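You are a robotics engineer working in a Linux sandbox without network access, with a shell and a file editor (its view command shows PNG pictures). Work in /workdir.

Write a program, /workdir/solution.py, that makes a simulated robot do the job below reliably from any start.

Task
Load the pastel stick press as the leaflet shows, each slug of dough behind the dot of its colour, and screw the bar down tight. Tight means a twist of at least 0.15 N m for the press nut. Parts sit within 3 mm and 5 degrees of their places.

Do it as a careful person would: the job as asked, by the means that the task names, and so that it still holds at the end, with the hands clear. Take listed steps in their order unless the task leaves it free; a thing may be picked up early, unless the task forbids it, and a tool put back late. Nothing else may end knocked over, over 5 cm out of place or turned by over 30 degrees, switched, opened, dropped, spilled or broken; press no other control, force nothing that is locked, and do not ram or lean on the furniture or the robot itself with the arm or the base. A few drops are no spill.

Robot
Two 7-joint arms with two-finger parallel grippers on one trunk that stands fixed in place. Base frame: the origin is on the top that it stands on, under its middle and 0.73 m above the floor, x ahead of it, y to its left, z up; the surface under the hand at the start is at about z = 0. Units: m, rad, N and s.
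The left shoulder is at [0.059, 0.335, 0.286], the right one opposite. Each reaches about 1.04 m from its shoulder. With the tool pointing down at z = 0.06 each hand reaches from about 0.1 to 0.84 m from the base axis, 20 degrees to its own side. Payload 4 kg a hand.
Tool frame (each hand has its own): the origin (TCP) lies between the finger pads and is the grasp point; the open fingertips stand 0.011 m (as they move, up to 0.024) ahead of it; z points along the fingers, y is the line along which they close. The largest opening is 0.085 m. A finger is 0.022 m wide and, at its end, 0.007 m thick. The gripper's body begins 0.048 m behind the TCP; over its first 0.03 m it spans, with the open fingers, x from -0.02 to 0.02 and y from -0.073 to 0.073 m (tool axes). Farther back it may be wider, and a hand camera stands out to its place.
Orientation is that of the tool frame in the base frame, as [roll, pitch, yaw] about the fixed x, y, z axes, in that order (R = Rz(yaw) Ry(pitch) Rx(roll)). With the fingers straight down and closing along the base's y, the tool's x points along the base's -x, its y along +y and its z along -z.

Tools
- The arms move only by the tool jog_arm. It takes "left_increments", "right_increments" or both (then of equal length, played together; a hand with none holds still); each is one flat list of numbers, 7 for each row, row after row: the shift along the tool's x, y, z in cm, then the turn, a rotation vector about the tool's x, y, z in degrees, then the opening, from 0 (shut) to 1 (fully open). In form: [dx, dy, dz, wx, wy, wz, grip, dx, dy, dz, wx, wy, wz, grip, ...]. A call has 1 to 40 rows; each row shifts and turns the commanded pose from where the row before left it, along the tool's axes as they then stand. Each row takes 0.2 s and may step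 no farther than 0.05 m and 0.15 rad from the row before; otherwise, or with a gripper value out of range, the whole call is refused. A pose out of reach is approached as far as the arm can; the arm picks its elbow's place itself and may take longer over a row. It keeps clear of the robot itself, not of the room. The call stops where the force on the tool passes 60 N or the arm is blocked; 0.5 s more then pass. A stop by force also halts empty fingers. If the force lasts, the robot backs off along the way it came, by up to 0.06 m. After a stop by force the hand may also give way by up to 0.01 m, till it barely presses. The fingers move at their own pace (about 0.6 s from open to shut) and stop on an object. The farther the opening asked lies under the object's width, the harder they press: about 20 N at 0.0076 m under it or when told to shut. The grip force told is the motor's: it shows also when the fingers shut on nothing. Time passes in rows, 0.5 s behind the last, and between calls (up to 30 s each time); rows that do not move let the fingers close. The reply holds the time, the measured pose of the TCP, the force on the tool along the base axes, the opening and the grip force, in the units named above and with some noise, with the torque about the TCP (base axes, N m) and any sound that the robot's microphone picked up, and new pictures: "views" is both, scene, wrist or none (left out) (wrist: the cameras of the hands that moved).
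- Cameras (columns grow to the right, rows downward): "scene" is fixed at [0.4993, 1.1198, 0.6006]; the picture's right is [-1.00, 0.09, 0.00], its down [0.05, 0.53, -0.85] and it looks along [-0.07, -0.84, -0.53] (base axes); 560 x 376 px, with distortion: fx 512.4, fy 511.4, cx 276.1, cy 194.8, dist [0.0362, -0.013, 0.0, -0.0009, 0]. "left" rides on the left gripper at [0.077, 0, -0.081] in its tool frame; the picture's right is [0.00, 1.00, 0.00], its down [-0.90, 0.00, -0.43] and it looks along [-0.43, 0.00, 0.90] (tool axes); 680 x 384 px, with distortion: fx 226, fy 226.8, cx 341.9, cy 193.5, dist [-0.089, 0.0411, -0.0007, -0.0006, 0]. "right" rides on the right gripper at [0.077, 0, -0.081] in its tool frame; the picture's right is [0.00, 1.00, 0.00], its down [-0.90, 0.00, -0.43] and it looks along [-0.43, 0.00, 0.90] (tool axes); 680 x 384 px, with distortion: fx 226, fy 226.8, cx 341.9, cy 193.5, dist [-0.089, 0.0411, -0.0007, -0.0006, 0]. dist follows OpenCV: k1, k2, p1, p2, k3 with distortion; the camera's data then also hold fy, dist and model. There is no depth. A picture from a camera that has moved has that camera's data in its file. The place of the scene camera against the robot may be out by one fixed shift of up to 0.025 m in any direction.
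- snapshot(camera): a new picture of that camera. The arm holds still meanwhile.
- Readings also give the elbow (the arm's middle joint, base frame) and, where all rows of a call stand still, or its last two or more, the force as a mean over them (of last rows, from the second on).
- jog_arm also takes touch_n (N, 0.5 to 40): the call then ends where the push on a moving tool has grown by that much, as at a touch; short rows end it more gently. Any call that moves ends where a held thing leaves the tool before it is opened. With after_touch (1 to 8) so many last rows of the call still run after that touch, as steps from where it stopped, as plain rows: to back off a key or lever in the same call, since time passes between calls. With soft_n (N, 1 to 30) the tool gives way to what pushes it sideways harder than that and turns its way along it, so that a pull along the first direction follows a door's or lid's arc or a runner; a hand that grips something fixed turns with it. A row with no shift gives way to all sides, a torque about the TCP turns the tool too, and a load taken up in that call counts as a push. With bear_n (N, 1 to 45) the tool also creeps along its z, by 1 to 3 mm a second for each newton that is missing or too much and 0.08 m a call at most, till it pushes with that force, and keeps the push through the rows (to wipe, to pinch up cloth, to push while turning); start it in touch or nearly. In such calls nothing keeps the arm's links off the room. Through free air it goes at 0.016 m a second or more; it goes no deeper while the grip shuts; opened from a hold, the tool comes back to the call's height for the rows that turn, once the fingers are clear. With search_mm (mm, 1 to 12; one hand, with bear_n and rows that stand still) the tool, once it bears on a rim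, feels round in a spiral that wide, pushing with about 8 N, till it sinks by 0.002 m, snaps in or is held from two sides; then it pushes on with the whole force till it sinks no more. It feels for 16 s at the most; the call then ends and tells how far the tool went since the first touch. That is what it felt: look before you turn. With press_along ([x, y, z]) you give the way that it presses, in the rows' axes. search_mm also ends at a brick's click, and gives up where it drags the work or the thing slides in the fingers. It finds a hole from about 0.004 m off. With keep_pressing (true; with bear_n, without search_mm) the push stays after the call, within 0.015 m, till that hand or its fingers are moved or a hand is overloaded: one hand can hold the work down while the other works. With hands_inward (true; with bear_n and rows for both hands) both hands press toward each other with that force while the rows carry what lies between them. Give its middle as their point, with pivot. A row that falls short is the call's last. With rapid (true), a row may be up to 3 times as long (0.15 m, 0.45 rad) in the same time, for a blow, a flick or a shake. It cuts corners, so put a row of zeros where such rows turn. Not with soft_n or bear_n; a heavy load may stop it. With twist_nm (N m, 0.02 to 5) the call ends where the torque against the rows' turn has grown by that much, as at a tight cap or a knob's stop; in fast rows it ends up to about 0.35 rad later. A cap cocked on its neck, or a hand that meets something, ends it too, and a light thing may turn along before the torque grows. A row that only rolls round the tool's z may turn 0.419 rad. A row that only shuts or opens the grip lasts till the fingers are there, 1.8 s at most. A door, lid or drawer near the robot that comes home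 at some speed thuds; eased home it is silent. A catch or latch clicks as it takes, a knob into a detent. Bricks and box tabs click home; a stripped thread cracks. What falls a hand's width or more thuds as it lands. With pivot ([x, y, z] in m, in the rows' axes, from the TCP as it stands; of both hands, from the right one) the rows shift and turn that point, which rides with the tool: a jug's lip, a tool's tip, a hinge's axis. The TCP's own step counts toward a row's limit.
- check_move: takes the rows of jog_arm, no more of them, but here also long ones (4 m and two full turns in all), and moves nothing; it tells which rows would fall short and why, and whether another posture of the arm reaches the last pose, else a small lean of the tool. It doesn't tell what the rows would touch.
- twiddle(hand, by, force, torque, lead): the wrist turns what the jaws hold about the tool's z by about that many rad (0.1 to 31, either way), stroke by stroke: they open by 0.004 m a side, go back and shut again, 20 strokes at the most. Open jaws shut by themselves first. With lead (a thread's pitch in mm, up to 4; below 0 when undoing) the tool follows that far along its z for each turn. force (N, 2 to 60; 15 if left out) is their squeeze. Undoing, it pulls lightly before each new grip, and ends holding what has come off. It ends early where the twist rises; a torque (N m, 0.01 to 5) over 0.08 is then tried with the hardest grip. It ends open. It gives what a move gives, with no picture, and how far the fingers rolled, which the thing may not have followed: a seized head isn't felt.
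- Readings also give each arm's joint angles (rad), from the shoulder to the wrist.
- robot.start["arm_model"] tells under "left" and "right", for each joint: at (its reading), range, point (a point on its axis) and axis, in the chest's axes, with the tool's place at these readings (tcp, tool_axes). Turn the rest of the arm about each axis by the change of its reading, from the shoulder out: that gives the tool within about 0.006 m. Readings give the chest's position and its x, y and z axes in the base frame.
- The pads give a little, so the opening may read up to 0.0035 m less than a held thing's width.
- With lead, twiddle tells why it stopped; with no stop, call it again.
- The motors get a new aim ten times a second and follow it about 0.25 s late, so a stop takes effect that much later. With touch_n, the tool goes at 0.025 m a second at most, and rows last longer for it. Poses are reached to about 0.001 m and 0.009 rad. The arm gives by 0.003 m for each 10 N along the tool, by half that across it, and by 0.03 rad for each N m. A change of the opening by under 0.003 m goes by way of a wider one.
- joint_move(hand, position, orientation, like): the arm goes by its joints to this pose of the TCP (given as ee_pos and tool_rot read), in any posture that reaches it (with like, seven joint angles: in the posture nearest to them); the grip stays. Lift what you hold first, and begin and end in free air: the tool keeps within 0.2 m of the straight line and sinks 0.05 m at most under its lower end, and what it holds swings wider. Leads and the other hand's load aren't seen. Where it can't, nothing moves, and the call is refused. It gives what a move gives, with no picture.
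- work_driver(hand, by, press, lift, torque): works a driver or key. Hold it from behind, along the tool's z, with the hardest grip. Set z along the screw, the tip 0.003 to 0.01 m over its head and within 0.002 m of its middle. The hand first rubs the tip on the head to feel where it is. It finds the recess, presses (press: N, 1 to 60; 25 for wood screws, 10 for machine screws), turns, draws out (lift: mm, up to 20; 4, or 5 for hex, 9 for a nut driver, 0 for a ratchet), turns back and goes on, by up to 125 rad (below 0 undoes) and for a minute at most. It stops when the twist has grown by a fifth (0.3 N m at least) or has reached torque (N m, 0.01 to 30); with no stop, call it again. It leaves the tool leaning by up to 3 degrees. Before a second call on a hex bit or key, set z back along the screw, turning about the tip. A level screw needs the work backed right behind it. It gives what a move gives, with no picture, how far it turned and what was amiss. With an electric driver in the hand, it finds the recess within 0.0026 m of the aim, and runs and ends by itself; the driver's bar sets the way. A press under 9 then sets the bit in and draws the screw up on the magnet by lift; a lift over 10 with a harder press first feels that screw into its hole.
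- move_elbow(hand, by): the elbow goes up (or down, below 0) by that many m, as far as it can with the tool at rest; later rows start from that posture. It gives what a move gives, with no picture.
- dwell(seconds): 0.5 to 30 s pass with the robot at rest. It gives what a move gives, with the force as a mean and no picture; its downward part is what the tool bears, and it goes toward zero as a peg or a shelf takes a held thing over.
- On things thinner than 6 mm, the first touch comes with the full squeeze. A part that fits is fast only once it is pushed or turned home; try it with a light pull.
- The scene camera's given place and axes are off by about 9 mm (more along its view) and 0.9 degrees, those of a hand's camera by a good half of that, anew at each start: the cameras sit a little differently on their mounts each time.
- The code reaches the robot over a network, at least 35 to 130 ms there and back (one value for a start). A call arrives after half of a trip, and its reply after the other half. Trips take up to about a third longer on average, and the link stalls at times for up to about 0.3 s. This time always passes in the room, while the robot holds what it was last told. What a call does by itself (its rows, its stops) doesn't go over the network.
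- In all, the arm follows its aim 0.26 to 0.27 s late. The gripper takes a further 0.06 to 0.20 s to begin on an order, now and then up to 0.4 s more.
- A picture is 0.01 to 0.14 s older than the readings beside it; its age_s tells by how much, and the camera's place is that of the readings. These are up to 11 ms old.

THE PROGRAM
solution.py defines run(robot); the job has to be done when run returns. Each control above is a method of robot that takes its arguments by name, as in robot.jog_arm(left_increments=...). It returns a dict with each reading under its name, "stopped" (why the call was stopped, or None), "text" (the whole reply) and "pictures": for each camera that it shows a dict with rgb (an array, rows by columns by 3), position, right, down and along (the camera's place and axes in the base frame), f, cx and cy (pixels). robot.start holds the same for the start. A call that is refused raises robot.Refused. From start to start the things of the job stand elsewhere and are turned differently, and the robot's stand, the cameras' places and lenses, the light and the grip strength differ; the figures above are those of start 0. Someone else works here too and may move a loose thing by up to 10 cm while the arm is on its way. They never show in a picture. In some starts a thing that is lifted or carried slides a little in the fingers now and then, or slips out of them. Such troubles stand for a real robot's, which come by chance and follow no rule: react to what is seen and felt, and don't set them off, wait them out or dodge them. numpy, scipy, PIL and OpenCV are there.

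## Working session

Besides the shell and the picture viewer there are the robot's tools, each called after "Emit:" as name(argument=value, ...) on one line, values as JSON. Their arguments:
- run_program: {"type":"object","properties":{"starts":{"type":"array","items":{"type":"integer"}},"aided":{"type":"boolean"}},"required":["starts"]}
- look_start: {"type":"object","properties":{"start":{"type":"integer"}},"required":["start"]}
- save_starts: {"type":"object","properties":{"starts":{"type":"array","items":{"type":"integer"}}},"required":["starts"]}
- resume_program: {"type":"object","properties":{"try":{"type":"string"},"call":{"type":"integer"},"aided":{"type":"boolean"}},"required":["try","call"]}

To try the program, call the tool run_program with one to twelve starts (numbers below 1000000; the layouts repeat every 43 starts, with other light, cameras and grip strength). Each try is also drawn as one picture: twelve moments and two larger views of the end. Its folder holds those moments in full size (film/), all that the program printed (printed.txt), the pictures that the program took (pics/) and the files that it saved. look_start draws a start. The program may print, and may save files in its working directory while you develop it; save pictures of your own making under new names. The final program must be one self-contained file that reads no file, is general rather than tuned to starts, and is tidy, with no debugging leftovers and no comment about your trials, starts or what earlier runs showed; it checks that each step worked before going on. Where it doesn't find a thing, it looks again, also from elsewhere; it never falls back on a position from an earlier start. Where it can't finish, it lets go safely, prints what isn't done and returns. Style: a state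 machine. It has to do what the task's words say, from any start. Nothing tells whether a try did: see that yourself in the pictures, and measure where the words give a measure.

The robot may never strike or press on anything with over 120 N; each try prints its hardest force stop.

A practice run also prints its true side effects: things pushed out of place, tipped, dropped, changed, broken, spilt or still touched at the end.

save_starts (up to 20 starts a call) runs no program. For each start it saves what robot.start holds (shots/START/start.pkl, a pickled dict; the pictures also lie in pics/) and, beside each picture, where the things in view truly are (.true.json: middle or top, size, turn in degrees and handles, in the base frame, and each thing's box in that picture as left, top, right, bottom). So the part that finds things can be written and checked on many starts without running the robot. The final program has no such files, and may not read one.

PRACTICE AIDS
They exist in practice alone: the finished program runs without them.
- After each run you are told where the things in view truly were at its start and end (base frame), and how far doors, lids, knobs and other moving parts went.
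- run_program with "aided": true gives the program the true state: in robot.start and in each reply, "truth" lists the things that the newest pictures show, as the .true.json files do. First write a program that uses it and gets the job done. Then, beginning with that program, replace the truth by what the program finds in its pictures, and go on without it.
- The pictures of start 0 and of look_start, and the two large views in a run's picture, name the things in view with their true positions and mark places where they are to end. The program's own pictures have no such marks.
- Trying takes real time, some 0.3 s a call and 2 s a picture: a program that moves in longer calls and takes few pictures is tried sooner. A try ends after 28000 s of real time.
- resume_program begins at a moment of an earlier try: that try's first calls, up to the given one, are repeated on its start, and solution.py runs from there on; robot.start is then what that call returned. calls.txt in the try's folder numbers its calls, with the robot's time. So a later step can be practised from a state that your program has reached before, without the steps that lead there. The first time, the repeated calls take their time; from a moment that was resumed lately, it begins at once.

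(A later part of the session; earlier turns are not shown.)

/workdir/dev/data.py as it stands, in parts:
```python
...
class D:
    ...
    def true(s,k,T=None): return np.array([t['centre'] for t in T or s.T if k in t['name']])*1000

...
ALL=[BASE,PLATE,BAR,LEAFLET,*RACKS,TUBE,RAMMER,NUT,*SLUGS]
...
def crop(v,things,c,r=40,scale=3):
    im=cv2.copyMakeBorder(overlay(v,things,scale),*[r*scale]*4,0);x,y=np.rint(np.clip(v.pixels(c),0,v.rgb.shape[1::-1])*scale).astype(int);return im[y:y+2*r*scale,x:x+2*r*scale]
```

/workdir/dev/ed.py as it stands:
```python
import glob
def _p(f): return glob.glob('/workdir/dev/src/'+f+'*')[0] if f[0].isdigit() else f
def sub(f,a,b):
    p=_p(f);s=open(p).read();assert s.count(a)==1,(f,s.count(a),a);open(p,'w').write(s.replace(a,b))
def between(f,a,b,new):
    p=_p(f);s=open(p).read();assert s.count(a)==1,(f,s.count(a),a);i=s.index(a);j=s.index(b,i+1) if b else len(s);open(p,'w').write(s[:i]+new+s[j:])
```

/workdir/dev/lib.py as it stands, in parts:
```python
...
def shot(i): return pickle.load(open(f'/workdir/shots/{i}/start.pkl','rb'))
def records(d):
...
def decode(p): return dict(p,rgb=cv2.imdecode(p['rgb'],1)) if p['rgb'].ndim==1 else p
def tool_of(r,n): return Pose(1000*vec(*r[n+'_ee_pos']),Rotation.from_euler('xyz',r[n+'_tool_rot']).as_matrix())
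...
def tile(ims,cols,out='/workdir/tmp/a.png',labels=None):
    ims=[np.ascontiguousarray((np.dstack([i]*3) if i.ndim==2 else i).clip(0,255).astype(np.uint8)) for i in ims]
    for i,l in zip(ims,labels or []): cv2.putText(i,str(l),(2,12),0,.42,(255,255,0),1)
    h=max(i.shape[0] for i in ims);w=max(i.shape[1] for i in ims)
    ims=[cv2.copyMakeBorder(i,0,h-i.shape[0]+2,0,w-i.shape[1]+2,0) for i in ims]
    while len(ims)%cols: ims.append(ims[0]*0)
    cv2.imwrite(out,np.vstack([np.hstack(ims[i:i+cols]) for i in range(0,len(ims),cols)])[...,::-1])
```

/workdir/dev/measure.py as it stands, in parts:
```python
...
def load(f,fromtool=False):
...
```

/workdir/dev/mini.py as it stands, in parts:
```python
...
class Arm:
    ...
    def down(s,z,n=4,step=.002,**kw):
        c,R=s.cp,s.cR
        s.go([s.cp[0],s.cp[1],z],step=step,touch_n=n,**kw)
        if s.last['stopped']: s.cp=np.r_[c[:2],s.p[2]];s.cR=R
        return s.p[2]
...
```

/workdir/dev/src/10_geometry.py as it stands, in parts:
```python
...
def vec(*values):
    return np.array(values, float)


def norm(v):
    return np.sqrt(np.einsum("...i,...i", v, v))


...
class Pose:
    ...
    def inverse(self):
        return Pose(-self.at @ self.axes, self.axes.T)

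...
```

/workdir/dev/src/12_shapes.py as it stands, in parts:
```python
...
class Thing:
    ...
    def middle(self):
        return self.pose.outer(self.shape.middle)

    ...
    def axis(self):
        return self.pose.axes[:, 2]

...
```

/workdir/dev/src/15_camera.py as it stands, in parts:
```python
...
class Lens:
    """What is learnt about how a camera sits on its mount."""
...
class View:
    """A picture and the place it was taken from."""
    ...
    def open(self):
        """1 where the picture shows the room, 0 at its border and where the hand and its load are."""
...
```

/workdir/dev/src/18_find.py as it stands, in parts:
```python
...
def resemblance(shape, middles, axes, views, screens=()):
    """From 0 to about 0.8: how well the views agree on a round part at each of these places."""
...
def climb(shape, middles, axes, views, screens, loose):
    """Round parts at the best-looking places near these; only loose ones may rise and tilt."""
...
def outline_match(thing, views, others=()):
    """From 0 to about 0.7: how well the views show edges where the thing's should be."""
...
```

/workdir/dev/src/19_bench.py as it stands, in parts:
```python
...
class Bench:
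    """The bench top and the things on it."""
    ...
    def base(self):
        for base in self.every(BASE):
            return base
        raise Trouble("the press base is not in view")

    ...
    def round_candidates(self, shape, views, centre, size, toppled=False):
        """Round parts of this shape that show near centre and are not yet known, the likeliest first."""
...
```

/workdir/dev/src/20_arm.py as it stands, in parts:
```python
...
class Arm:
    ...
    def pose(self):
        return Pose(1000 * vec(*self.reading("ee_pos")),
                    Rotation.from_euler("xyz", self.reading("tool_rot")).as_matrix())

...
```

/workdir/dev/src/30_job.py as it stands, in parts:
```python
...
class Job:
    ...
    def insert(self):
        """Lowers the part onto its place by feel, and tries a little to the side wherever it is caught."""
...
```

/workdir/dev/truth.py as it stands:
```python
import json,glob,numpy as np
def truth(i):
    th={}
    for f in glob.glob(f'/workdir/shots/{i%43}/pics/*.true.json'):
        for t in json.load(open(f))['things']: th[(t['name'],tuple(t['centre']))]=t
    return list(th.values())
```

Emit:
run_program(starts=[3,0,7,10], aided=true)

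```text
start 3: the program ran to its end; ended at 779 s after 221 calls; force stops 0; side effects: none; picture: runs/020_start3/film.png
truly, at the start (base frame, m): press base middle [0.564, -0.452, 0.067], turned 141.0 degrees; mould tube middle [0.835, -0.455, 0.03], turned -15.0 degrees; pastel dough slug middle [0.721, -0.665, 0.024], turned 140.0 degrees; rammer middle [0.662, -0.336, 0.022], turned 154.0 degrees; mould tube middle [0.768, -0.391, 0.03], turned 72.0 degrees; pastel dough slug middle [0.691, -0.579, 0.024], turned 140.0 degrees; rammer middle [0.55, -0.303, 0.022], turned -17.0 degrees; mould tube middle [0.753, -0.446, 0.03], turned 88.0 degrees; pastel dough slug middle [0.731, -0.613, 0.024], turned 140.0 degrees; rammer middle [0.318, -0.188, 0.022], turned -20.0 degrees; mould tube middle [0.502, -0.847, 0.03], turned 60.0 degrees; pastel dough slug middle [0.77, -0.647, 0.024], turned 140.0 degrees; rammer middle [0.672, -0.24, 0.022], turned -51.0 degrees; mould tube middle [0.576, -0.733, 0.03], turned 174.0 degrees; pastel dough slug middle [0.681, -0.631, 0.024], turned 140.0 degrees; rammer middle [0.163, -0.386, 0.022], turned -133.0 degrees
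truly, at the end (base frame, m): press base middle [0.564, -0.452, 0.067], turned 141.0 degrees; mould tube middle [0.535, -0.428, 0.046], turned 111.0 degrees; pastel dough slug middle [0.721, -0.665, 0.024], turned 140.0 degrees; rammer middle [0.662, -0.336, 0.022], turned 154.0 degrees; mould tube middle [0.564, -0.453, 0.046], turned -16.0 degrees; pastel dough slug middle [0.691, -0.579, 0.024], turned 140.0 degrees; rammer middle [0.55, -0.303, 0.022], turned -17.0 degrees; mould tube middle [0.594, -0.476, 0.046], turned 103.0 degrees; pastel dough slug middle [0.731, -0.613, 0.024], turned 140.0 degrees; rammer middle [0.318, -0.188, 0.022], turned -20.0 degrees; mould tube middle [0.624, -0.5, 0.046], turned 169.0 degrees; pastel dough slug middle [0.77, -0.647, 0.024], turned 140.0 degrees; rammer middle [0.672, -0.24, 0.022], turned -51.0 degrees; mould tube middle [0.635, -0.433, 0.021], turned 104.0 degrees; pastel dough slug middle [0.681, -0.631, 0.024], turned 140.0 degrees; rammer middle [0.163, -0.386, 0.022], turned -133.0 degrees
insert: the right arm stopped: stopped in row 11 (right hand): the held thing left the tool; the commanded pose is now the measured one
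choose: no tube is in reach
locate: the tube needs another approach
locate: the tube is not where it was seen
locate: the tube needs another approach
choose: no tube is in reach
choose: no tube is in reach
locate: the tube needs another approach
choose: no tube is in reach
Not done: tube 5, guide plate, red slug, yellow slug, green slug, blue slug, purple slug, rammer 1, rammer 2, rammer 3, rammer 4, rammer 5, bar, nut 1, nut 2, tightening the nuts

start 0: the program ran to its end; ended at 1127 s after 439 calls; force stops 0; side effects: none; picture: runs/020_start0/film.png
truly, at the start (base frame, m): press base middle [0.422, 0.372, 0.067], turned -136.0 degrees; mould tube middle [0.685, 0.513, 0.034], turned -135.0 degrees; pastel dough slug middle [0.619, 0.556, 0.024], turned -136.0 degrees; rammer middle [0.338, 0.074, 0.022], turned -54.0 degrees; mould tube middle [0.404, 0.488, 0.03], turned 78.0 degrees; pastel dough slug middle [0.531, 0.535, 0.024], turned -136.0 degrees; rammer middle [0.275, 0.24, 0.022], turned 114.0 degrees; mould tube middle [0.409, 0.621, 0.03], turned -60.0 degrees; pastel dough slug middle [0.568, 0.571, 0.024], turned -136.0 degrees; rammer middle [0.219, 0.26, 0.022], turned -26.0 degrees; mould tube middle [0.697, 0.375, 0.03], turned -26.0 degrees; pastel dough slug middle [0.606, 0.607, 0.024], turned -136.0 degrees; rammer middle [0.232, 0.086, 0.022], turned 25.0 degrees; mould tube middle [0.767, 0.438, 0.03], turned 122.0 degrees; pastel dough slug middle [0.582, 0.52, 0.024], turned -136.0 degrees; rammer middle [0.343, 0.446, 0.022], turned -26.0 degrees
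truly, at the end (base frame, m): press base middle [0.422, 0.371, 0.067], turned -136.0 degrees; mould tube middle [0.395, 0.345, 0.046], turned -137.0 degrees; pastel dough slug middle [0.478, 0.423, 0.042], turned -135.0 degrees; rammer middle [0.423, 0.372, 0.084], turned -56.0 degrees; mould tube middle [0.422, 0.371, 0.046], turned 72.0 degrees; pastel dough slug middle [0.45, 0.398, 0.042], turned -139.0 degrees; rammer middle [0.395, 0.345, 0.084], turned 157.0 degrees; mould tube middle [0.478, 0.424, 0.046], turned -170.0 degrees; pastel dough slug middle [0.422, 0.371, 0.042], turned -137.0 degrees; rammer middle [0.368, 0.32, 0.084], turned 32.0 degrees; mould tube middle [0.45, 0.398, 0.046], turned -27.0 degrees; pastel dough slug middle [0.395, 0.345, 0.042], turned -136.0 degrees; rammer middle [0.451, 0.398, 0.084], turned 24.0 degrees; mould tube middle [0.367, 0.319, 0.046], turned 29.0 degrees; pastel dough slug middle [0.367, 0.319, 0.042], turned -139.0 degrees; rammer middle [0.477, 0.424, 0.084], turned -28.0 degrees
locate: the nut needs another approach
choose: no nut is in reach
screw: the left arm stopped: row 5 (row 5: joint 6, 7 at its end (1 is at the shoulder); short by 0.002 m and 0.14 rad)
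screw: the left arm stopped: row 1 (row 1: joint 6, 7 at its end (1 is at the shoulder); short by 0.012 m and 0.0 rad)
screw: the left arm stopped: row 2 (row 2: joint 6, 7 at its end (1 is at the shoulder); short by 0.024 m and 0.0 rad)
screw: the left arm stopped: row 2 (row 2: joint 6, 7 at its end (1 is at the shoulder); short by 0.025 m and 0.0 rad)
screw: the left arm stopped: row 2 (row 2: joint 6, 7 at its end (1 is at the shoulder); short by 0.025 m and 0.0 rad)
screw: the left arm stopped: row 2 (row 2: joint 6, 7 at its end (1 is at the shoulder); short by 0.025 m and 0.0 rad)
screw: the left arm stopped: row 2 (row 2: joint 6, 7 at its end (1 is at the shoulder); short by 0.025 m and 0.0 rad)
screw: the left arm stopped: row 1 (row 1: joint 6, 7 at its end (1 is at the shoulder); short by 0.006 m and 0.0 rad)
retire: the left arm stopped: row 1 (row 1: joint 6, 7 at its end (1 is at the shoulder); short by 0.008 m and 0.0 rad)
Not done: tightening the nuts

start 7: the program ran to its end; ended at 1179 s after 423 calls; force stops 0; side effects: none; picture: runs/020_start7/film.png
truly, at the start (base frame, m): press base middle [0.491, 0.519, 0.067], turned -136.0 degrees; mould tube middle [0.556, 0.729, 0.03], turned -18.0 degrees; pastel dough slug middle [0.687, 0.677, 0.024], turned -145.0 degrees; rammer middle [0.514, 0.211, 0.022], turned -30.0 degrees; mould tube middle [0.575, 0.789, 0.03], turned -80.0 degrees; pastel dough slug middle [0.597, 0.67, 0.024], turned -145.0 degrees; rammer middle [0.217, 0.286, 0.022], turned -79.0 degrees; mould tube middle [0.453, 0.718, 0.03], turned -47.0 degrees; pastel dough slug middle [0.64, 0.7, 0.024], turned -145.0 degrees; rammer middle [0.296, 0.575, 0.022], turned -33.0 degrees; mould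 tube middle [0.808, 0.556, 0.03], turned 86.0 degrees; pastel dough slug middle [0.682, 0.729, 0.024], turned -145.0 degrees; rammer middle [0.27, 0.238, 0.022], turned 167.0 degrees; mould tube middle [0.365, 0.606, 0.03], turned -65.0 degrees; pastel dough slug middle [0.644, 0.647, 0.024], turned -145.0 degrees; rammer middle [0.391, 0.166, 0.022], turned -95.0 degrees
truly, at the end (base frame, m): press base middle [0.491, 0.519, 0.067], turned -136.0 degrees; mould tube middle [0.519, 0.546, 0.046], turned -22.0 degrees; rammer middle [0.519, 0.545, 0.084], turned -32.0 degrees; mould tube middle [0.436, 0.467, 0.046], turned -67.0 degrees; pastel dough slug middle [0.518, 0.546, 0.042], turned -150.0 degrees; rammer middle [0.436, 0.467, 0.084], turned -35.0 degrees; mould tube middle [0.546, 0.572, 0.046], turned -167.0 degrees; pastel dough slug middle [0.491, 0.519, 0.042], turned -160.0 degrees; rammer middle [0.546, 0.571, 0.084], turned -34.0 degrees; mould tube middle [0.464, 0.493, 0.046], turned -52.0 degrees; pastel dough slug middle [0.464, 0.494, 0.042], turned -127.0 degrees; rammer middle [0.464, 0.493, 0.084], turned -164.0 degrees; mould tube middle [0.491, 0.519, 0.046], turned -69.0 degrees; pastel dough slug middle [0.436, 0.467, 0.042], turned -161.0 degrees; rammer middle [0.491, 0.519, 0.084], turned -96.0 degrees; yoke plate middle [0.491, 0.52, 0.051], turned -136.0 degrees
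pick: the nut is not in the fingers
screw: the left arm stopped: row 5 (row 5: joint 6, 7 at its end (1 is at the shoulder); short by 0.001 m and 0.087 rad)
screw: the left arm stopped: row 1 (row 1: joint 6, 7 at its end (1 is at the shoulder); short by 0.013 m and 0.0 rad)
screw: the left arm stopped: row 2 (row 2: joint 6, 7 at its end (1 is at the shoulder); short by 0.023 m and 0.0 rad)
screw: the left arm stopped: row 2 (row 2: joint 6, 7 at its end (1 is at the shoulder); short by 0.018 m and 0.0 rad)
screw: the left arm stopped: row 2 (row 2: joint 6, 7 at its end (1 is at the shoulder); short by 0.012 m and 0.0 rad)
screw: the left arm stopped: row 2 (row 2: joint 6, 7 at its end (1 is at the shoulder); short by 0.011 m and 0.0 rad)
screw: the left arm stopped: row 5 (row 5: joint 6, 7 at its end (1 is at the shoulder); short by 0.001 m and 0.087 rad)
recover: the left arm stopped: row 3 (row 3: joint 6, 7 at its end (1 is at the shoulder); short by 0.009 m and 0.0 rad)
retire: the left arm stopped: row 2 (row 2: joint 6, 7 at its end (1 is at the shoulder); short by 0.023 m and 0.0 rad)
Not done: tightening the nuts

start 10: the program ran to its end; ended at 1291 s after 454 calls; force stops 0; side effects: sp rammer3 is still touched; picture: runs/020_start10/film.png
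truly, at the start (base frame, m): press base middle [0.483, -0.398, 0.067], turned 135.0 degrees; mould tube middle [0.556, -0.743, 0.03], turned 108.0 degrees; pastel dough slug middle [0.662, -0.589, 0.024], turned 134.0 degrees; rammer middle [0.533, -0.293, 0.022], turned -162.0 degrees; mould tube middle [0.463, -0.65, 0.03], turned -39.0 degrees; pastel dough slug middle [0.641, -0.5, 0.024], turned 134.0 degrees; rammer middle [0.59, -0.353, 0.022], turned -99.0 degrees; mould tube middle [0.528, -0.698, 0.03], turned 113.0 degrees; pastel dough slug middle [0.677, -0.538, 0.024], turned 134.0 degrees; rammer middle [0.379, -0.055, 0.022], turned 159.0 degrees; mould tube middle [0.682, -0.33, 0.03], turned 169.0 degrees; pastel dough slug middle [0.713, -0.575, 0.024], turned 134.0 degrees; rammer middle [0.466, -0.252, 0.022], turned -172.0 degrees; mould tube middle [0.432, -0.622, 0.03], turned -125.0 degrees; pastel dough slug middle [0.626, -0.551, 0.024], turned 134.0 degrees; rammer middle [0.157, -0.304, 0.022], turned 71.0 degrees
truly, at the end (base frame, m): press base middle [0.483, -0.398, 0.067], turned 135.0 degrees; mould tube middle [0.429, -0.344, 0.046], turned 101.0 degrees; pastel dough slug middle [0.537, -0.452, 0.042], turned 132.0 degrees; rammer middle [0.511, -0.426, 0.084], turned -149.0 degrees; mould tube middle [0.456, -0.371, 0.046], turned -23.0 degrees; pastel dough slug middle [0.51, -0.424, 0.042], turned 116.0 degrees; rammer middle [0.538, -0.452, 0.084], turned -99.0 degrees; mould tube middle [0.483, -0.398, 0.046], turned 110.0 degrees; pastel dough slug middle [0.483, -0.398, 0.042], turned 133.0 degrees; rammer middle [0.482, -0.398, 0.084], turned 158.0 degrees; mould tube middle [0.537, -0.452, 0.046], turned -102.0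 degrees; pastel dough slug middle [0.456, -0.371, 0.042], turned 130.0 degrees; rammer middle [0.531, -0.281, 0.3], turned -93.0 degrees; mould tube middle [0.51, -0.425, 0.046], turned -121.0 degrees; pastel dough slug middle [0.43, -0.344, 0.042], turned 134.0 degrees; rammer middle [0.157, -0.304, 0.022], turned 71.0 degrees
insert: the right arm stopped: stopped in row 9 (right hand): the held thing left the tool; the commanded pose is now the measured one
pick: the rammer is not in the fingers
pick: the rammer is not in the fingers
pick: the rammer is not in the fingers
pick: the rammer is not in the fingers
pick: the rammer is not in the fingers
pick: the rammer is not in the fingers
pick: the rammer is not in the fingers
Not done: rammer 4, rammer 5, bar, nut 1, nut 2, tightening the nuts
```

```bash
cd /workdir; grep -n -A60 'LOCATE tube 5' runs/020_start3/log.txt | grep -v '^[0-9]*-     \(r\|y\|g\|b\|p\|n\|l\)' | cut -c1-170 | head -70; tail -1 runs/020*/log.txt
```

```text
153:[158 455s r471] LOCATE tube 5
154-   refind tube True [ 363.9 -526.7   30. ] 0.44 err[-171.1  -98.7  -16. ]
155-   refind guide plate True [ 497.1 -519.8    5. ] 0.8 
156-   refind bar True [ 432.8 -569.3    7. ] 0.81 
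157-!!! [161] locate tube 5: the tube needs another approach
158-[161 494s r496] RECOVER tube 5
159-[162 497s r497] CHOOSE 
160:[162 497s r497] LOCATE tube 5
161-   refind tube False [ 363.9 -526.7   30. ] 0.44 err[-171.1  -98.7  -16. ]
162-!!! [165] locate tube 5: the tube is not where it was seen
163-[165 505s r505] RECOVER tube 5
164-[166 507s r507] SURVEY tube 5
184-     tube [ 466.8 -494.9   20.5] 0.32 [-0.3 -0.2  0.9] err[-68.2 -66.9 -25.5]
185-    lens [ 4.3 -0.  -7.7  4.   3.2  5.5  0.7 -1.1  0.2] [-275.  -463.4] [1057.6  373. ]
186-[180 555s r569] CHOOSE 
187:[180 555s r569] LOCATE tube 5
188-   refind tube True [ 456.3 -482.6   15.3] 0.27 err[-78.7 -54.6 -30.7]
189-   refind guide plate True [ 496.8 -519.8    5. ] 0.8 
190-   refind bar True [ 432.6 -569.5    7. ] 0.81 
191-!!! [184] locate tube 5: the tube needs another approach
192-[184 600s r596] RECOVER tube 5
193-[185 603s r598] CHOOSE 
194-!!! [185] choose tube 5: no tube is in reach
195-[185 603s r598] RECOVER tube 5
196-[185 603s r598] SURVEY tube 5
216-     tube [ 635.3 -431.2   20.9] 0.34 [ 0.4  0.8 -0.5] err[ 0.3  1.8 -0.1] tilt112
217-    lens [ 4.3 -0.  -7.7  4.   3.2  5.5  0.7 -1.1  0.2] [-275.  -463.4] [1057.6  373. ]
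218-[202 659s r668] CHOOSE 
219-!!! [202] choose tube 5: no tube is in reach
220-[202 659s r668] RECOVER tube 5
221-[202 659s r668] SURVEY tube 5
241-     tube [ 676.6 -250.8    3.9] 0.33 [-0.7  0.2  0.7] err[ 41.6 182.2 -17.1] tilt112
242-    lens [ 4.3 -0.  -7.7  4.   3.2  5.5  0.7 -1.1  0.2] [-275.  -463.4] [1057.6  373. ]
243-[216 732s r751] CHOOSE 
244:[216 732s r752] LOCATE tube 5
245-   refind tube True [ 681.3 -258.    -4.7] 0.27 err[ 46.3 175.  -25.7] tilt112
246-   refind rammer True [ 662.  -335.2   22. ] 0.68 err[-0.   0.8 -0. ]
247-   refind rammer True [ 672.1 -239.9   22. ] 0.71 err[ 0.1  0.1 -0. ]
248-!!! [219] locate tube 5: the tube needs another approach
249-[219 774s r772] RECOVER tube 5
250-[220 777s r774] CHOOSE 
251-!!! [220] choose tube 5: no tube is in reach
252-[220 777s r774] RETIRE tube 5
253-END 221 778.8 775tail: option used in invalid context -- 1
```

```bash
cd /workdir && sed -n '/LOCATE rammer 4/,$p' runs/020_start10/log.txt | cut -c1-170 | head -60; echo ======; sed -n '/LOCATE bar/,$p' runs/020_start0/log.txt | cut -c1-220 | head -90
```

```text
[284 702s r666] LOCATE rammer 4
   refind rammer True [ 465.3 -251.8   22. ] 0.62 err[-0.7  0.2 -0. ]
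   plan right [ 465.3 -251.8   51.2] pitch 0 open 45.6 cost 6 
[287 711s r673] PICK rammer 4
   touch False [1.1 0.8 0.3] foot None F [-0.6, 0.1, 0.5]
   held gap 21.6 [-0.2  0.  51.5] err[ 0.3 -0.2 -0.2]
[292 720s r679] INSERT rammer 4
  [294 jog_arm] ['heard: thud', 'stopped in row 9 (right hand): the held thing left the tool; the commanded pose is now the measured one']
!!! [294] insert rammer 4: the right arm stopped: stopped in row 9 (right hand): the held thing left the tool; the commanded pose is now the measured one
[294 725s r685] RECOVER rammer 4
[296 728s r686] SURVEY rammer 4
     leaflet [ 291.  -658.3  137.5] 0.49 [0.7 0.6 0.4] 
     press base [ 482.6 -398.3   67. ] 0.71  err[-0.4 -0.3  0. ]
     bar [ 325.2 -501.7    7. ] 0.67  
     rack [ 661.7 -552.8    6. ] 0.65  
     rack [ 254.7 -289.9   10. ] 0.64  
     rack [ 566.2 -629.4    6. ] 0.63  
     nut [ 219.5 -143.2    6. ] 0.65  
     nut [ 335.6 -230.1    6. ] 0.57  
     rammer [ 157.  -304.7   22. ] 0.63  err[ 0.  -0.7 -0. ]
     rammer [ 557.  -287.4   22. ] 0.54  err[-1.   0.6 -0. ] tilt180
    lens [ 3.6  2.   1.  -8.7 -2.8  2.8  0.4 -0.7  0.4] [-399.1 -442.7] [955.1 373.3]
[309 770s r730] CHOOSE 
[309 770s r730] LOCATE rammer 4
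   refind rammer True [ 555.5 -291.4   22. ] 0.43 err[-2.5 -3.4 -0. ] tilt180
   plan right [ 555.5 -291.4   51.2] pitch 0 open 45.6 cost 6 
[312 791s r742] PICK rammer 4
   touch False [-0.7 -0.1 -0.1] foot None F [-0.4, 0.3, -0.8]
!!! [316] pick rammer 4: the rammer is not in the fingers
[316 798s r748] RECOVER rammer 4
[318 802s r750] SURVEY rammer 4
     leaflet [ 291.  -658.3  137.5] 0.49 [0.7 0.6 0.4] 
     press base [ 482.6 -398.3   67. ] 0.71  err[-0.4 -0.3  0. ]
     bar [ 325.4 -501.7    7. ] 0.67  
     rack [ 254.7 -289.9   10. ] 0.66  
     rack [ 661.8 -552.9    6. ] 0.64  
     rack [ 566.2 -629.3    6. ] 0.64  
     nut [ 336.7 -229.6    6. ] 0.62  
     nut [ 219.5 -143.2    6. ] 0.49  
     rammer [ 156.5 -304.9   22. ] 0.64  err[-0.5 -0.9 -0. ]
     rammer [ 554.  -291.8   22. ] 0.54  err[ 1.  -1.8 -0. ] tilt180
    lens [ 3.6  2.   1.  -8.7 -2.8  2.8  0.4 -0.7  0.4] [-399.1 -442.7] [955.1 373.3]
[332 850s r799] CHOOSE 
[332 850s r799] LOCATE rammer 4
   refind rammer True [ 549.5 -286.9   22. ] 0.5 err[-3.5  3.1 -0. ] tilt180
   plan right [ 549.5 -286.9   51.2] pitch 0 open 45.6 cost 6 
[335 869s r811] PICK rammer 4
   touch False [ 0.3 -0.7 -0.5] foot None F [-0.1, -0.3, 0.4]
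!!! [339] pick rammer 4: the rammer is not in the fingers
[339 877s r815] RECOVER rammer 4
[341 880s r817] SURVEY rammer 4
     leaflet [ 291.  -658.3  137.5] 0.49 [0.7 0.6 0.4] 
     press base [ 482.6 -398.3   67. ] 0.71  err[-0.4 -0.3  0. ]
     bar [ 325.5 -501.7    7. ] 0.67  
     rack [ 254.9 -289.9   10. ] 0.66  
     rack [ 662.1 -552.8    6. ] 0.64  
     rack [ 566.4 -630.     6. ] 0.63  
     nut [ 220.3 -144.6    6. ] 0.66  
     nut [ 336.6 -231.1    6. ] 0.58  
     rammer [ 157.2 -304.8   22. ] 0.62  err[ 0.2 -0.8 -0. ]
======
[322 788s r752] LOCATE bar
   refind bar True [532.9 249.3   7. ] 0.79 
   plan left [532.9 249.3  26.6] pitch 0 open 50.0 cost 6 
[327 801s r762] PICK bar
   touch False [ 0.  -0.2  0.2] foot None F [-0.7, 0.1, 1.2]
   held gap 26.3 [ 0.1 -0.  26.8] 
[332 810s r770] INSERT bar
   refind press base True [422.6 371.4  67. ] 0.68 err[ 0.6 -0.6 -0. ]
   aligned 339 [-0.3  0.5 -0.3] aim [ 0.8 -0.5  0.6] 
   touch False [0.1 0.4 1.1] foot 105.7 F [-0.4, -0.1, 1.8]
[342 830s r791] VERIFY bar
   refind press base True [422.7 371.2  67. ] 0.71 err[ 0.7 -0.8 -0. ]
[344 837s r796] CHOOSE 
[344 837s r796] LOCATE nut 1
   refind nut True [194.3 341.    9.6] 0.51 
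   refind nut True [195.7 337.4   7.4] 0.55 
!!! [347] locate nut 1: the nut needs another approach
[347 846s r804] RECOVER nut 1
[348 849s r806] CHOOSE 
!!! [348] choose nut 1: no nut is in reach
[348 849s r807] RECOVER nut 1
[348 849s r807] SURVEY nut 1
     leaflet [581.7 135.1 137.5] 0.45 [-0.7  0.6  0.4] 
     press base [422.7 371.2  67. ] 0.71  err[ 0.7 -0.8 -0. ]
     rack [665.1 460.1   6. ] 0.65  
     rack [325.3 148.3  10. ] 0.64  
     rack [584.  554.8   6. ] 0.61  
     nut [158.2 410.8   6. ] 0.62  
     nut [192.9 337.9   6. ] 0.45  
    lens [ 0.3  1.3 -0.6 -1.4 -5.  -1.7  0.2 -1.2 -0.2] [-437.9 -534. ] [903.6 274.2]
[363 902s r850] CHOOSE 
[363 902s r850] LOCATE nut 1
   refind nut True [159.5 410.    6. ] 0.5 
   refind nut True [194.9 336.9   6. ] 0.54 
   plan left [170.1 421.2  27.5] pitch -47 open 53.6 cost 43 STAGED
[366 920s r862] PICK nut 1
   touch False [ 0.3 -0.1 -0.4] foot None F [0.0, 0.3, 1.1]
   held gap 28.8 [ 3.7 -0.  31.6] 
[371 930s r869] SET_DOWN nut 1
   touch True [ 0.   0.4 12.1] foot 7.2 F [-0.6, 0.5, 0.3]
[375 938s r875] CHOOSE 
[375 938s r876] LOCATE nut 1
   refind nut True [358.7 626.2   6. ] 0.44 
   plan left [358.7 626.2  26.2] pitch 0 open 53.6 cost 6 
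[378 947s r883] PICK nut 1
   touch False [0.4 0.2 0.5] foot None F [0.2, 0.1, -0.6]
   held gap 28.2 [-0.3 -0.  26.6] 
[383 956s r888] INSERT nut 1
   refind press base True [423.1 371.1  67. ] 0.65 err[ 1.1 -0.9 -0. ]
   aligned 387 [ 0.2  0.1 -0.6] aim [-0.1 -0.   0.3] 
   touch True [-0.1 -0.2  6.7] foot 133.0 F [-0.3, -0.4, -0.3]
   aligned 390 [-0.1 -0.1 -0.3] aim [0.2 0.1 0.3] 
   touch True [0.  0.1 6.8] foot 133.1 F [-0.8, -0.1, -0.1]
   aligned 393 [ 0.3 -0.2 -0.2] aim [-0.3  0.2  0.2] 
   touch True [ 0.1 -0.4  7.9] foot 134.1 F [-0.6, -0.7, -0.4]
   aligned 399 [-0.4 -0.3 -0.4] aim [-0.2  0.3  0.4] 
   touch True [0.6 0.4 1.3] foot 127.7 F [0.6, 1.2, 0.5]
[402 983s r916] VERIFY nut 1
   refind press base True [423.  371.3  67. ] 0.68 err[ 1.  -0.7 -0. ]
[404 990s r920] CHOOSE 
[404 990s r920] LOCATE nut 2
   refind nut True [193.6 337.9   6. ] 0.56 
   plan left [199.8 339.6  28.1] pitch -24 open 53.6 cost 16 
[407 1000s r927] PICK nut 2
   touch False [-1.3  0.  -0.5] foot None F [0.4, 0.5, 0.6]
   held gap 31.0 [ 6.5  0.  27.3] 
[412 1009s r932] INSERT nut 2
   refind press base True [422.6 371.8  67. ] 0.57 err[ 0.6 -0.2 -0. ]
   aligned 416 [-0.5 -0.1 -0.1] aim [0.3 0.1 0. ] 
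   touch True [-0.9 -0.9  1. ] foot 127.1 F [1.1, 0.5, -0.2]
[419 1025s r947] VERIFY nut 2
   refind press base True [422.8 371.9  67. ] 0.64 err[ 0.8 -0.1 -0. ]
[421 1032s r951] CHOOSE 
[421 1032s r951] SCREW 
   refind press base True [422.7 371.4  67. ] 0.69 err[ 0.7 -0.6 -0. ]
   touch False [ 0.6 -0.2  0.3] foot None F [0.0, 0.4, 0.6]
  [428 twiddle] ['fingers rolled: 16.93', 'strokes: 6']
  [430 jog_arm] ['left hand out of reach, approached as far as the arm can: row 5 (row 5: joint 6, 7 at its end (1 is at the shoulder); short by 0.002 m and 0.14 rad)']
!!! [430] screw None: the left arm stopped: row 5 (row 5: joint 6, 7 at its end (1 is at the shoulder); short by 0.002 m and 0.14 rad)
[430 1119s r1049] RECOVER 
[431 1120s r1050] CHOOSE 
[431 1120s r1050] SCREW 
  [432 jog_arm] ['left hand out of reach, approached as far as the arm can: row 1 (row 1: joint 6, 7 at its end (1 is at the shoulder); short by 0.012 m and 0.0 rad)']
!!! [432] screw None: the left arm stopped: row 1 (row 1: joint 6, 7 at its end (1 is at the shoulder); short by 0.012 m and 0.0 rad)
[432 1121s r1050] RECOVER 
[432 1121s r1050] CHOOSE 
[432 1121s r1050] SCREW 
  [433 jog_arm] ['left hand out of reach, approached as far as the arm can: row 2 (row 2: joint 6, 7 at its end (1 is at the shoulder); short by 0.024 m and 0.0 rad)']
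!!! [433] screw None: the left arm stopped: row 2 (row 2: joint 6, 7 at its end (1 is at the shoulder); short by 0.024 m and 0.0 rad)
[433 1122s r1051] RECOVER 
```

View /workdir/runs/020_start3/film.png

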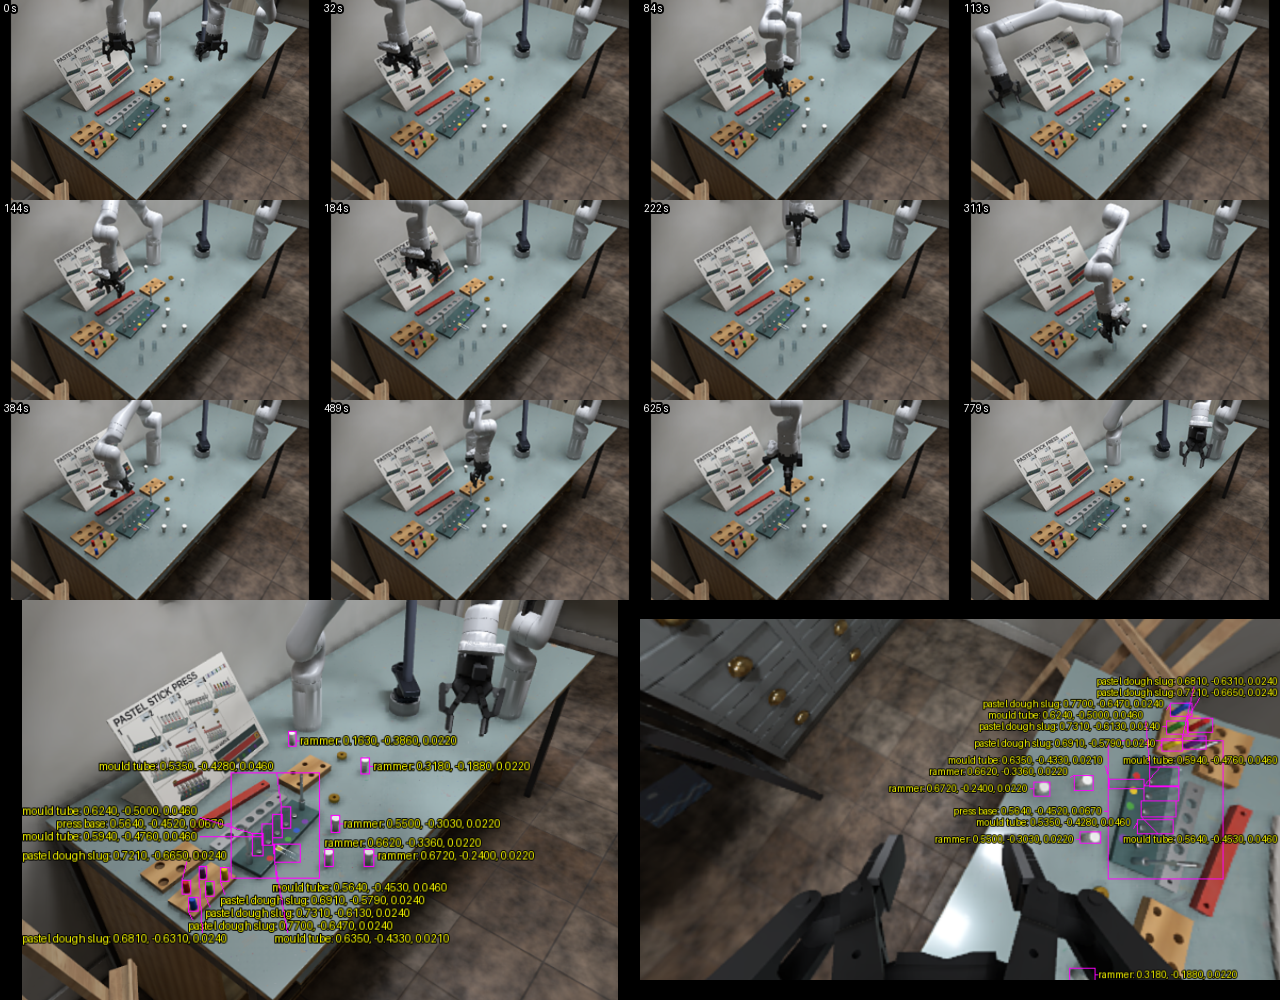

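```bash
cd /workdir
cat > tmp/t.py <<'E'
exec(open('dev/lib.py').read())
print([ (np.round(r,2)) for r in shot(0)['arm_model']['left']['range']])
for run in ('020_start0','020_start7'):
    R=list(records(run));k=[i for i,r in enumerate(R) if r[0]=='twiddle'][0]
    for n,kw,r in R[k-1:k+5]:
        print(n,r['left_ee_pos'],r['left_tool_rot'],r['left_joint angles'],r['left_finger_gap'],r.get("left joints allow a turn about the tool's z of"),r['clock'])
    print(R[k][2]['text'])
E
python3 tmp/t.py; sed -n '/LOCATE nut 1/,/twiddle/p' runs/020_start7/log.txt | cut -c1-170 | grep -v '^     '; cat runs/020*/log.txt | grep -c aligned;  cat runs/020*/log.txt | grep -c VERIFY
```

```text
[array([-3.05,  3.05]), array([-2.2,  2.2]), array([-3.05,  3.05]), array([0.03, 2.53]), array([-3.05,  3.05]), array([-2.04,  2.04]), array([-3.05,  3.05])]
jog_arm [0.3423, 0.2938, 0.1555] [-3.14, 0.002, -0.131] [-0.424, 0.241, -0.644, 2.215, 0.213, 0.747, -0.232] 0.0453 [4.712, -3.142] 1048.3
twiddle [0.3412, 0.2944, 0.1533] [3.136, 0.005, 1.791] [-0.82, 1.063, -1.819, 2.218, 1.028, 1.443, 3.063] 0.0461 None 1115.4
jog_arm [0.3405, 0.2934, 0.1751] [3.136, 0.007, 1.791] [-0.799, 1.112, -1.934, 2.182, 1.0, 1.571, 3.023] 0.0461 [0.349, -6.283] 1117.0
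jog_arm [0.3392, 0.2932, 0.1742] [3.137, 0.002, 1.407] [-0.548, 1.468, -2.271, 2.192, 1.037, 2.049, 3.063] 0.0461 [0.0, -6.283] 1118.7
jog_arm [0.3378, 0.2911, 0.2006] [3.137, 0.002, 1.407] [-0.545, 1.407, -2.304, 2.143, 0.984, 2.054, 3.067] 0.0461 [0.0, -6.283] 1120.0
jog_arm [0.3377, 0.2912, 0.2003] [3.137, 0.002, 1.407] [-0.545, 1.408, -2.304, 2.145, 0.984, 2.054, 3.067] 0.0461 [0.0, -6.283] 1120.8
clock: 1115.4
left_ee_pos: [0.3412, 0.2944, 0.1533]
left_tool_rot: [3.136, 0.005, 1.791]
left_force: [-0.3, 0.4, 0.2]
left_mean force: [-0.04, 0.05, -0.08]
left_ft_torque: [0.0, 0.04, 0.0]
left_finger_gap: 0.0461
left_finger_force: 0.0
left_joint angles: [-0.82, 1.063, -1.819, 2.218, 1.028, 1.443, 3.063]
left_elbow: [0.3012, 0.6048, 0.495]
right_ee_pos: [0.1881, -0.1771, 0.4201]
right_tool_rot: [3.14, -0.003, 0.874]
right_force: [1.3, -0.2, 0.3]
right_mean force: [0.1, 0.09, -0.05]
right_ft_torque: [0.02, -0.01, -0.02]
right_finger_gap: 0.0855
right_finger_force: 0.2
right_joint angles: [0.946, -0.274, 0.049, 1.723, 0.016, 1.691, -0.023]
right_elbow: [-0.0003, -0.424, 0.6895]
chest position: [0.0, -0.0001, 0.2859]
chest axes: [[1.0, 0.0, 0.0], [0.0, 1.0, 0.0], [0.0, 0.0, 1.0]]
fingers rolled: 16.93
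strokes: 6
jog_arm [0.4107, 0.4407, 0.155] [3.139, 0.002, 0.309] [-0.4, 0.347, -0.113, 1.99, 0.051, 0.808, -0.049] 0.0461 [4.363, -4.363] 1001.4
twiddle [0.4103, 0.4414, 0.1523] [3.129, -0.013, 2.577] [-1.147, 0.846, -1.428, 1.972, 0.93, 1.218, 3.054] 0.0468 None 1068.0
jog_arm [0.4099, 0.4412, 0.1746] [3.131, -0.011, 2.577] [-1.169, 0.892, -1.55, 1.939, 0.941, 1.339, 3.025] 0.0459 [0.349, -6.283] 1069.6
jog_arm [0.4097, 0.44, 0.1735] [3.14, -0.009, 2.136] [-0.972, 1.466, -2.131, 1.946, 1.239, 2.051, 3.063] 0.0459 [0.0, -6.283] 1071.3
jog_arm [0.4086, 0.4382, 0.2002] [3.136, -0.012, 2.147] [-0.969, 1.407, -2.154, 1.906, 1.19, 2.061, 3.056] 0.0459 [0.0, -6.283] 1072.7
jog_arm [0.4085, 0.4382, 0.1999] [3.138, -0.012, 2.147] [-0.969, 1.407, -2.154, 1.906, 1.19, 2.061, 3.056] 0.0459 [0.0, -6.283] 1073.4
clock: 1068.0
left_ee_pos: [0.4103, 0.4414, 0.1523]
left_tool_rot: [3.129, -0.013, 2.577]
left_force: [-0.7, 0.5, 0.1]
left_mean force: [-0.03, -0.1, 0.0]
left_ft_torque: [0.03, -0.01, -0.03]
left_finger_gap: 0.0468
left_finger_force: 0.0
left_joint angles: [-1.147, 0.846, -1.428, 1.972, 0.93, 1.218, 3.054]
left_elbow: [0.1778, 0.6163, 0.5674]
right_ee_pos: [0.1873, -0.1764, 0.4201]
right_tool_rot: [-3.142, 0.002, 0.878]
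right_force: [0.0, -0.2, -0.3]
right_mean force: [0.11, -0.01, 0.08]
right_ft_torque: [-0.02, -0.03, -0.01]
right_finger_gap: 0.0853
right_finger_force: 0.1
right_joint angles: [0.937, -0.271, 0.042, 1.719, 0.012, 1.695, -0.017]
right_elbow: [-0.0028, -0.4225, 0.6893]
chest position: [0.0001, -0.0001, 0.2858]
chest axes: [[1.0, 0.0, 0.0], [0.0, 1.0, 0.0], [0.0, 0.0, 1.0]]
fingers rolled: 16.581
strokes: 6
[336 826s r768] LOCATE nut 1
   refind nut True [342.3 376.9   6. ] 0.51 
   refind rack True [395.9 289.6  10. ] 0.84 
   plan left [342.3 376.9  26.2] pitch 0 open 53.6 cost 6 
[339 836s r778] PICK nut 1
   touch False [-0.3  0.1  0.3] foot None F [0.1, 0.1, 1.0]
!!! [343] pick nut 1: the nut is not in the fingers
[343 843s r783] RECOVER nut 1
[345 846s r785] SURVEY nut 1
    lens [-0.4  0.3 -4.5  2.7  2.7 -0.2  0.2 -1.1  0.1] [-300.2 -362.3] [ 500.  1058.4]
[359 895s r826] CHOOSE 
[359 895s r827] LOCATE nut 1
   refind nut True [290.6 403.6   6. ] 0.53 
   plan left [293.8 402.8  27.5] pitch -12 open 53.6 cost 9 
[362 912s r838] PICK nut 1
   touch False [-1.1 -0.6 -0.3] foot None F [0.1, -0.9, 0.2]
   held gap 30.7 [ 3.3 -0.  27.1] 
[367 920s r844] INSERT nut 1
   refind press base True [491.9 518.8  67. ] 0.56 err[ 0.9 -0.2 -0. ]
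   aligned 374 [ 0.6 -0.1 -0.2] aim [-0.7 -0.   0.3] 
   touch True [0.2 0.1 0.1] foot 126.4 F [-0.6, 0.0, 1.1]
[377 940s r865] VERIFY nut 1
   refind press base True [491.9 518.7  67. ] 0.58 err[ 0.9 -0.3 -0. ]
[379 946s r870] CHOOSE 
[379 946s r870] LOCATE nut 2
   refind nut True [239.9 499.9   6. ] 0.53 
   plan left [242.2 502.2  27.5] pitch -12 open 53.6 cost 9 
[384 960s r879] PICK nut 2
   touch False [ 0.2 -0.1 -0.2] foot None F [-0.4, -0.6, 0.1]
   held gap 30.5 [ 2.4 -0.  27.4] 
[389 968s r884] INSERT nut 2
   refind press base True [491.3 519.3  67. ] 0.6 err[ 0.3  0.3 -0. ]
   aligned 393 [-0.3  0.1  0.4] aim [ 0.1 -0.1 -0.2] 
   touch False [-0.2 -0.3  1.1] foot 126.9 F [-0.2, 1.1, 3.1]
[396 984s r901] VERIFY nut 2
   refind press base True [491.7 518.9  67. ] 0.62 err[ 0.7 -0.1 -0. ]
[398 990s r906] CHOOSE 
[398 990s r906] SCREW 
   refind press base True [491.8 518.4  67. ] 0.69 err[ 0.8 -0.6 -0. ]
   touch False [ 0.4 -0.8 -0.2] foot None F [0.0, 0.0, -0.4]
  [403 twiddle] ['fingers rolled: 16.581', 'strokes: 6']
61
56
```

```bash
cd /workdir && cat >> dev/data.py <<'E'
class Run:
    def __init__(s,name):
        s.name=name;s.R=list(records(name));s.S=[];f=open(f'/workdir/runs/{name}/snap.pkl','rb')
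        while True:
            try: s.S.append(pickle.load(f))
            except Exception: break
    def view(s,n,arm,lens,load=None):
        r=s.R[n][2];v=View(decode(r['pictures'][arm]),lens,tool_of(r,arm),1000*r[arm+'_finger_gap'],load);v.n=n;v.truth=r.get('truth');return v
    def scenes(s,*tags,lo=0,hi=1e9):
        import types
        mk=lambda t:t and Thing(ALL[t[0]],Pose(t[1],t[2]),t[3])
        for d in s.S:
            if d['tag'] not in tags or not d['views'] or not lo<=d['views'][-1][0]<=min(hi,len(s.R)-1): continue
            o=types.SimpleNamespace(**d);o.lens=Lens(d['lens']);o.views=[s.view(n,o.arm,o.lens,mk(l)) for n,l in d['views']]
            b=o.bench=Bench();b.frame=Pose(vec(0,0,0),o.outline[0]);b.low,b.high=o.outline[1:];b.things=[mk(t) for t in d['things']]
            b.seats={t:b.base.pose.inverse()@t.pose for t,x in zip(b.things,o.seated) if x}
            o.part=b.things[o.index] if o.index is not None else mk(o.part);o.load=mk(o.load);o.n=o.views[-1].n
            yield o
def terr(v,shape,mid):
    T=[1000*vec(*t['centre']) for t in v.truth or [] if shape.name.split()[-1] in t['name']]
    return mid-min(T,key=lambda t:norm(t-mid)) if T else np.full(3,np.nan)
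E
cat > tmp/t.py <<'E'
import sys;sys.path.insert(0,'dev')
from data import *
ims=[];lab=[]
for n in (3,0,7,10):
    R=Run(f'020_start{n}');o=[]
    for s in R.scenes('moved'):
        p=s.part;v=s.views[0]
        if p.shape.round:
            a=resemblance(p.shape,p.middle[None],p.axis[None],s.views)[0];c=climb(p.shape,p.middle[None],p.axis[None],s.views,(),False)[0]
            s.bench.things.remove(p);k=s.bench.round_candidates(p.shape,s.views,p.middle,40)[0]
            o.append(f"{s.step[:4]} {p.score:.2f}>{a:.2f}/{k.score:.2f} d{norm(k.middle-p.middle):.1f} t{norm(terr(v,p.shape,p.middle)):.1f}")
        else: o.append(f"{s.step[:4]} {p.score:.2f}>{outline_match(p,s.views,s.bench.things):.2f}")
        if n==7: ims.append(crop(v,[p],p.middle,60,2));lab.append(s.step)
    print(n,' | '.join(o))
    T0={}
    for i,(nm,kw,r) in enumerate(R.R):
        pass
tile(ims,5,labels=lab)
E
python3 tmp/t.py; python3 -c "
import json;print(json.load(open('/workdir/shots/0/pics/000_left.true.json'))['things'][:2])"
```

```text
3 tube 0.46>0.54/0.56 d0.8 t0.3 | tube 0.49>0.48/0.52 d1.2 t0.7 | tube 0.60>0.28/0.33 d4.7 t0.4 | tube 0.60>0.09/0.21 d23.8 t0.6 | tube 0.59>0.34/0.45 d4.7 t0.6
0 tube 0.63>0.26/0.31 d1.3 t0.3 | tube 0.53>0.54/0.55 d0.5 t0.4 | tube 0.65>0.52/0.55 d0.6 t0.6 | tube 0.45>0.22/0.29 d12.1 t0.5 | tube 0.65>0.17/0.32 d3.5 t0.7 | guid 0.82>0.82 | red  0.41>0.37/0.39 d2.1 t0.4 | yell 0.38>0.39/0.41 d1.6 t0.3 | gree 0.49>0.53/0.54 d1.0 t0.7 | blue 0.67>0.66/0.67 d0.5 t0.3 | purp 0.52>0.48/0.48 d0.6 t0.6 | ramm 0.67>0.43/0.48 d6.0 t0.3 | ramm 0.62>0.45/0.55 d1.5 t0.4 | ramm 0.59>0.48/0.59 d1.4 t0.4 | ramm 0.68>0.56/0.57 d0.3 t0.3 | ramm 0.68>0.58/0.64 d2.0 t0.6 | bar 0.79>0.79 | nut  0.50>0.19/0.58 d5.8 tnan | nut  0.44>0.42/0.44 d1.3 tnan | nut  0.56>0.55/0.61 d1.9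 tnan
7 tube 0.61>0.12/0.18 d9.5 t0.5 | tube 0.63>0.42/0.49 d2.0 t0.7 | tube 0.64>0.32/0.35 d0.6 t0.7 | tube 0.55>0.00/0.19 d23.9 t0.5 | tube 0.56>0.20/0.29 d5.0 t0.1 | guid 0.78>0.80 | red  0.42>0.43/0.44 d0.8 t0.8 | yell 0.38>0.37/0.38 d2.7 t0.5 | gree 0.53>0.51/0.53 d1.6 t0.5 | blue 0.69>0.66/0.68 d1.0 t0.5 | purp 0.52>0.49/0.53 d1.7 t0.4 | ramm 0.69>0.48/0.51 d0.5 t0.2 | ramm 0.66>0.54/0.61 d1.1 t0.4 | ramm 0.65>0.54/0.59 d1.1 t0.2 | ramm 0.63>0.59/0.64 d1.2 t0.2 | ramm 0.68>0.56/0.63 d1.7 t0.7 | bar 0.79>0.79 | nut  0.51>0.00/0.00 d20.0 tnan | nut  0.53>0.44/0.49 d3.3 tnan | nut  0.53>0.42/0.49 d4.3 tnan
10 tube 0.46>0.46/0.46 d3.1 t0.2 | tube 0.39>0.45/0.47 d1.1 t0.7 | tube 0.67>0.54/0.57 d0.6 t0.6 | tube 0.32>0.48/0.50 d0.9 t0.5 | tube 0.64>0.56/0.57 d0.9 t0.3 | guid 0.78>0.77 | red  0.46>0.38/0.42 d2.3 t0.3 | yell 0.51>0.52/0.52 d0.3 t0.6 | gree 0.58>0.64/0.67 d1.2 t0.6 | blue 0.72>0.64/0.67 d1.4 t0.7 | purp 0.57>0.50/0.53 d2.0 t0.7 | ramm 0.62>0.49/0.50 d5.0 t0.2 | ramm 0.62>0.42/0.43 d0.6 t0.2 | ramm 0.68>0.25/0.48 d22.4 t0.5 | ramm 0.62>0.29/0.43 d21.8 t0.7 | ramm 0.43>0.37/0.58 d6.6 t4.2 | ramm 0.50>0.30/0.50 d5.4 t4.7 | ramm 0.51>0.43/0.60 d4.5 t4.8 | ramm 0.49>0.31/0.51 d3.2 t4.5 | ramm 0.50>0.59/0.63 d1.0 t4.8 | ramm 0.53>0.48/0.53 d21.5 t3.5 | ramm 0.47>0.56/0.56 d0.8 t5.0
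[{'name': 'press base', 'centre': [0.422, 0.372, 0.067], 'size': [0.26, 0.09, 0.134], 'yaw': -136.0, 'tilt': 0, 'foot_top_z': [0.0, 0.134], 'box': [211, 100, 358, 246]}, {'name': 'mould tube', 'centre': [0.685, 0.513, 0.034], 'size': [0.023, 0.023, 0.06], 'yaw': -135.0, 'tilt': 0, 'foot_top_z': [0.004, 0.064]}]
```

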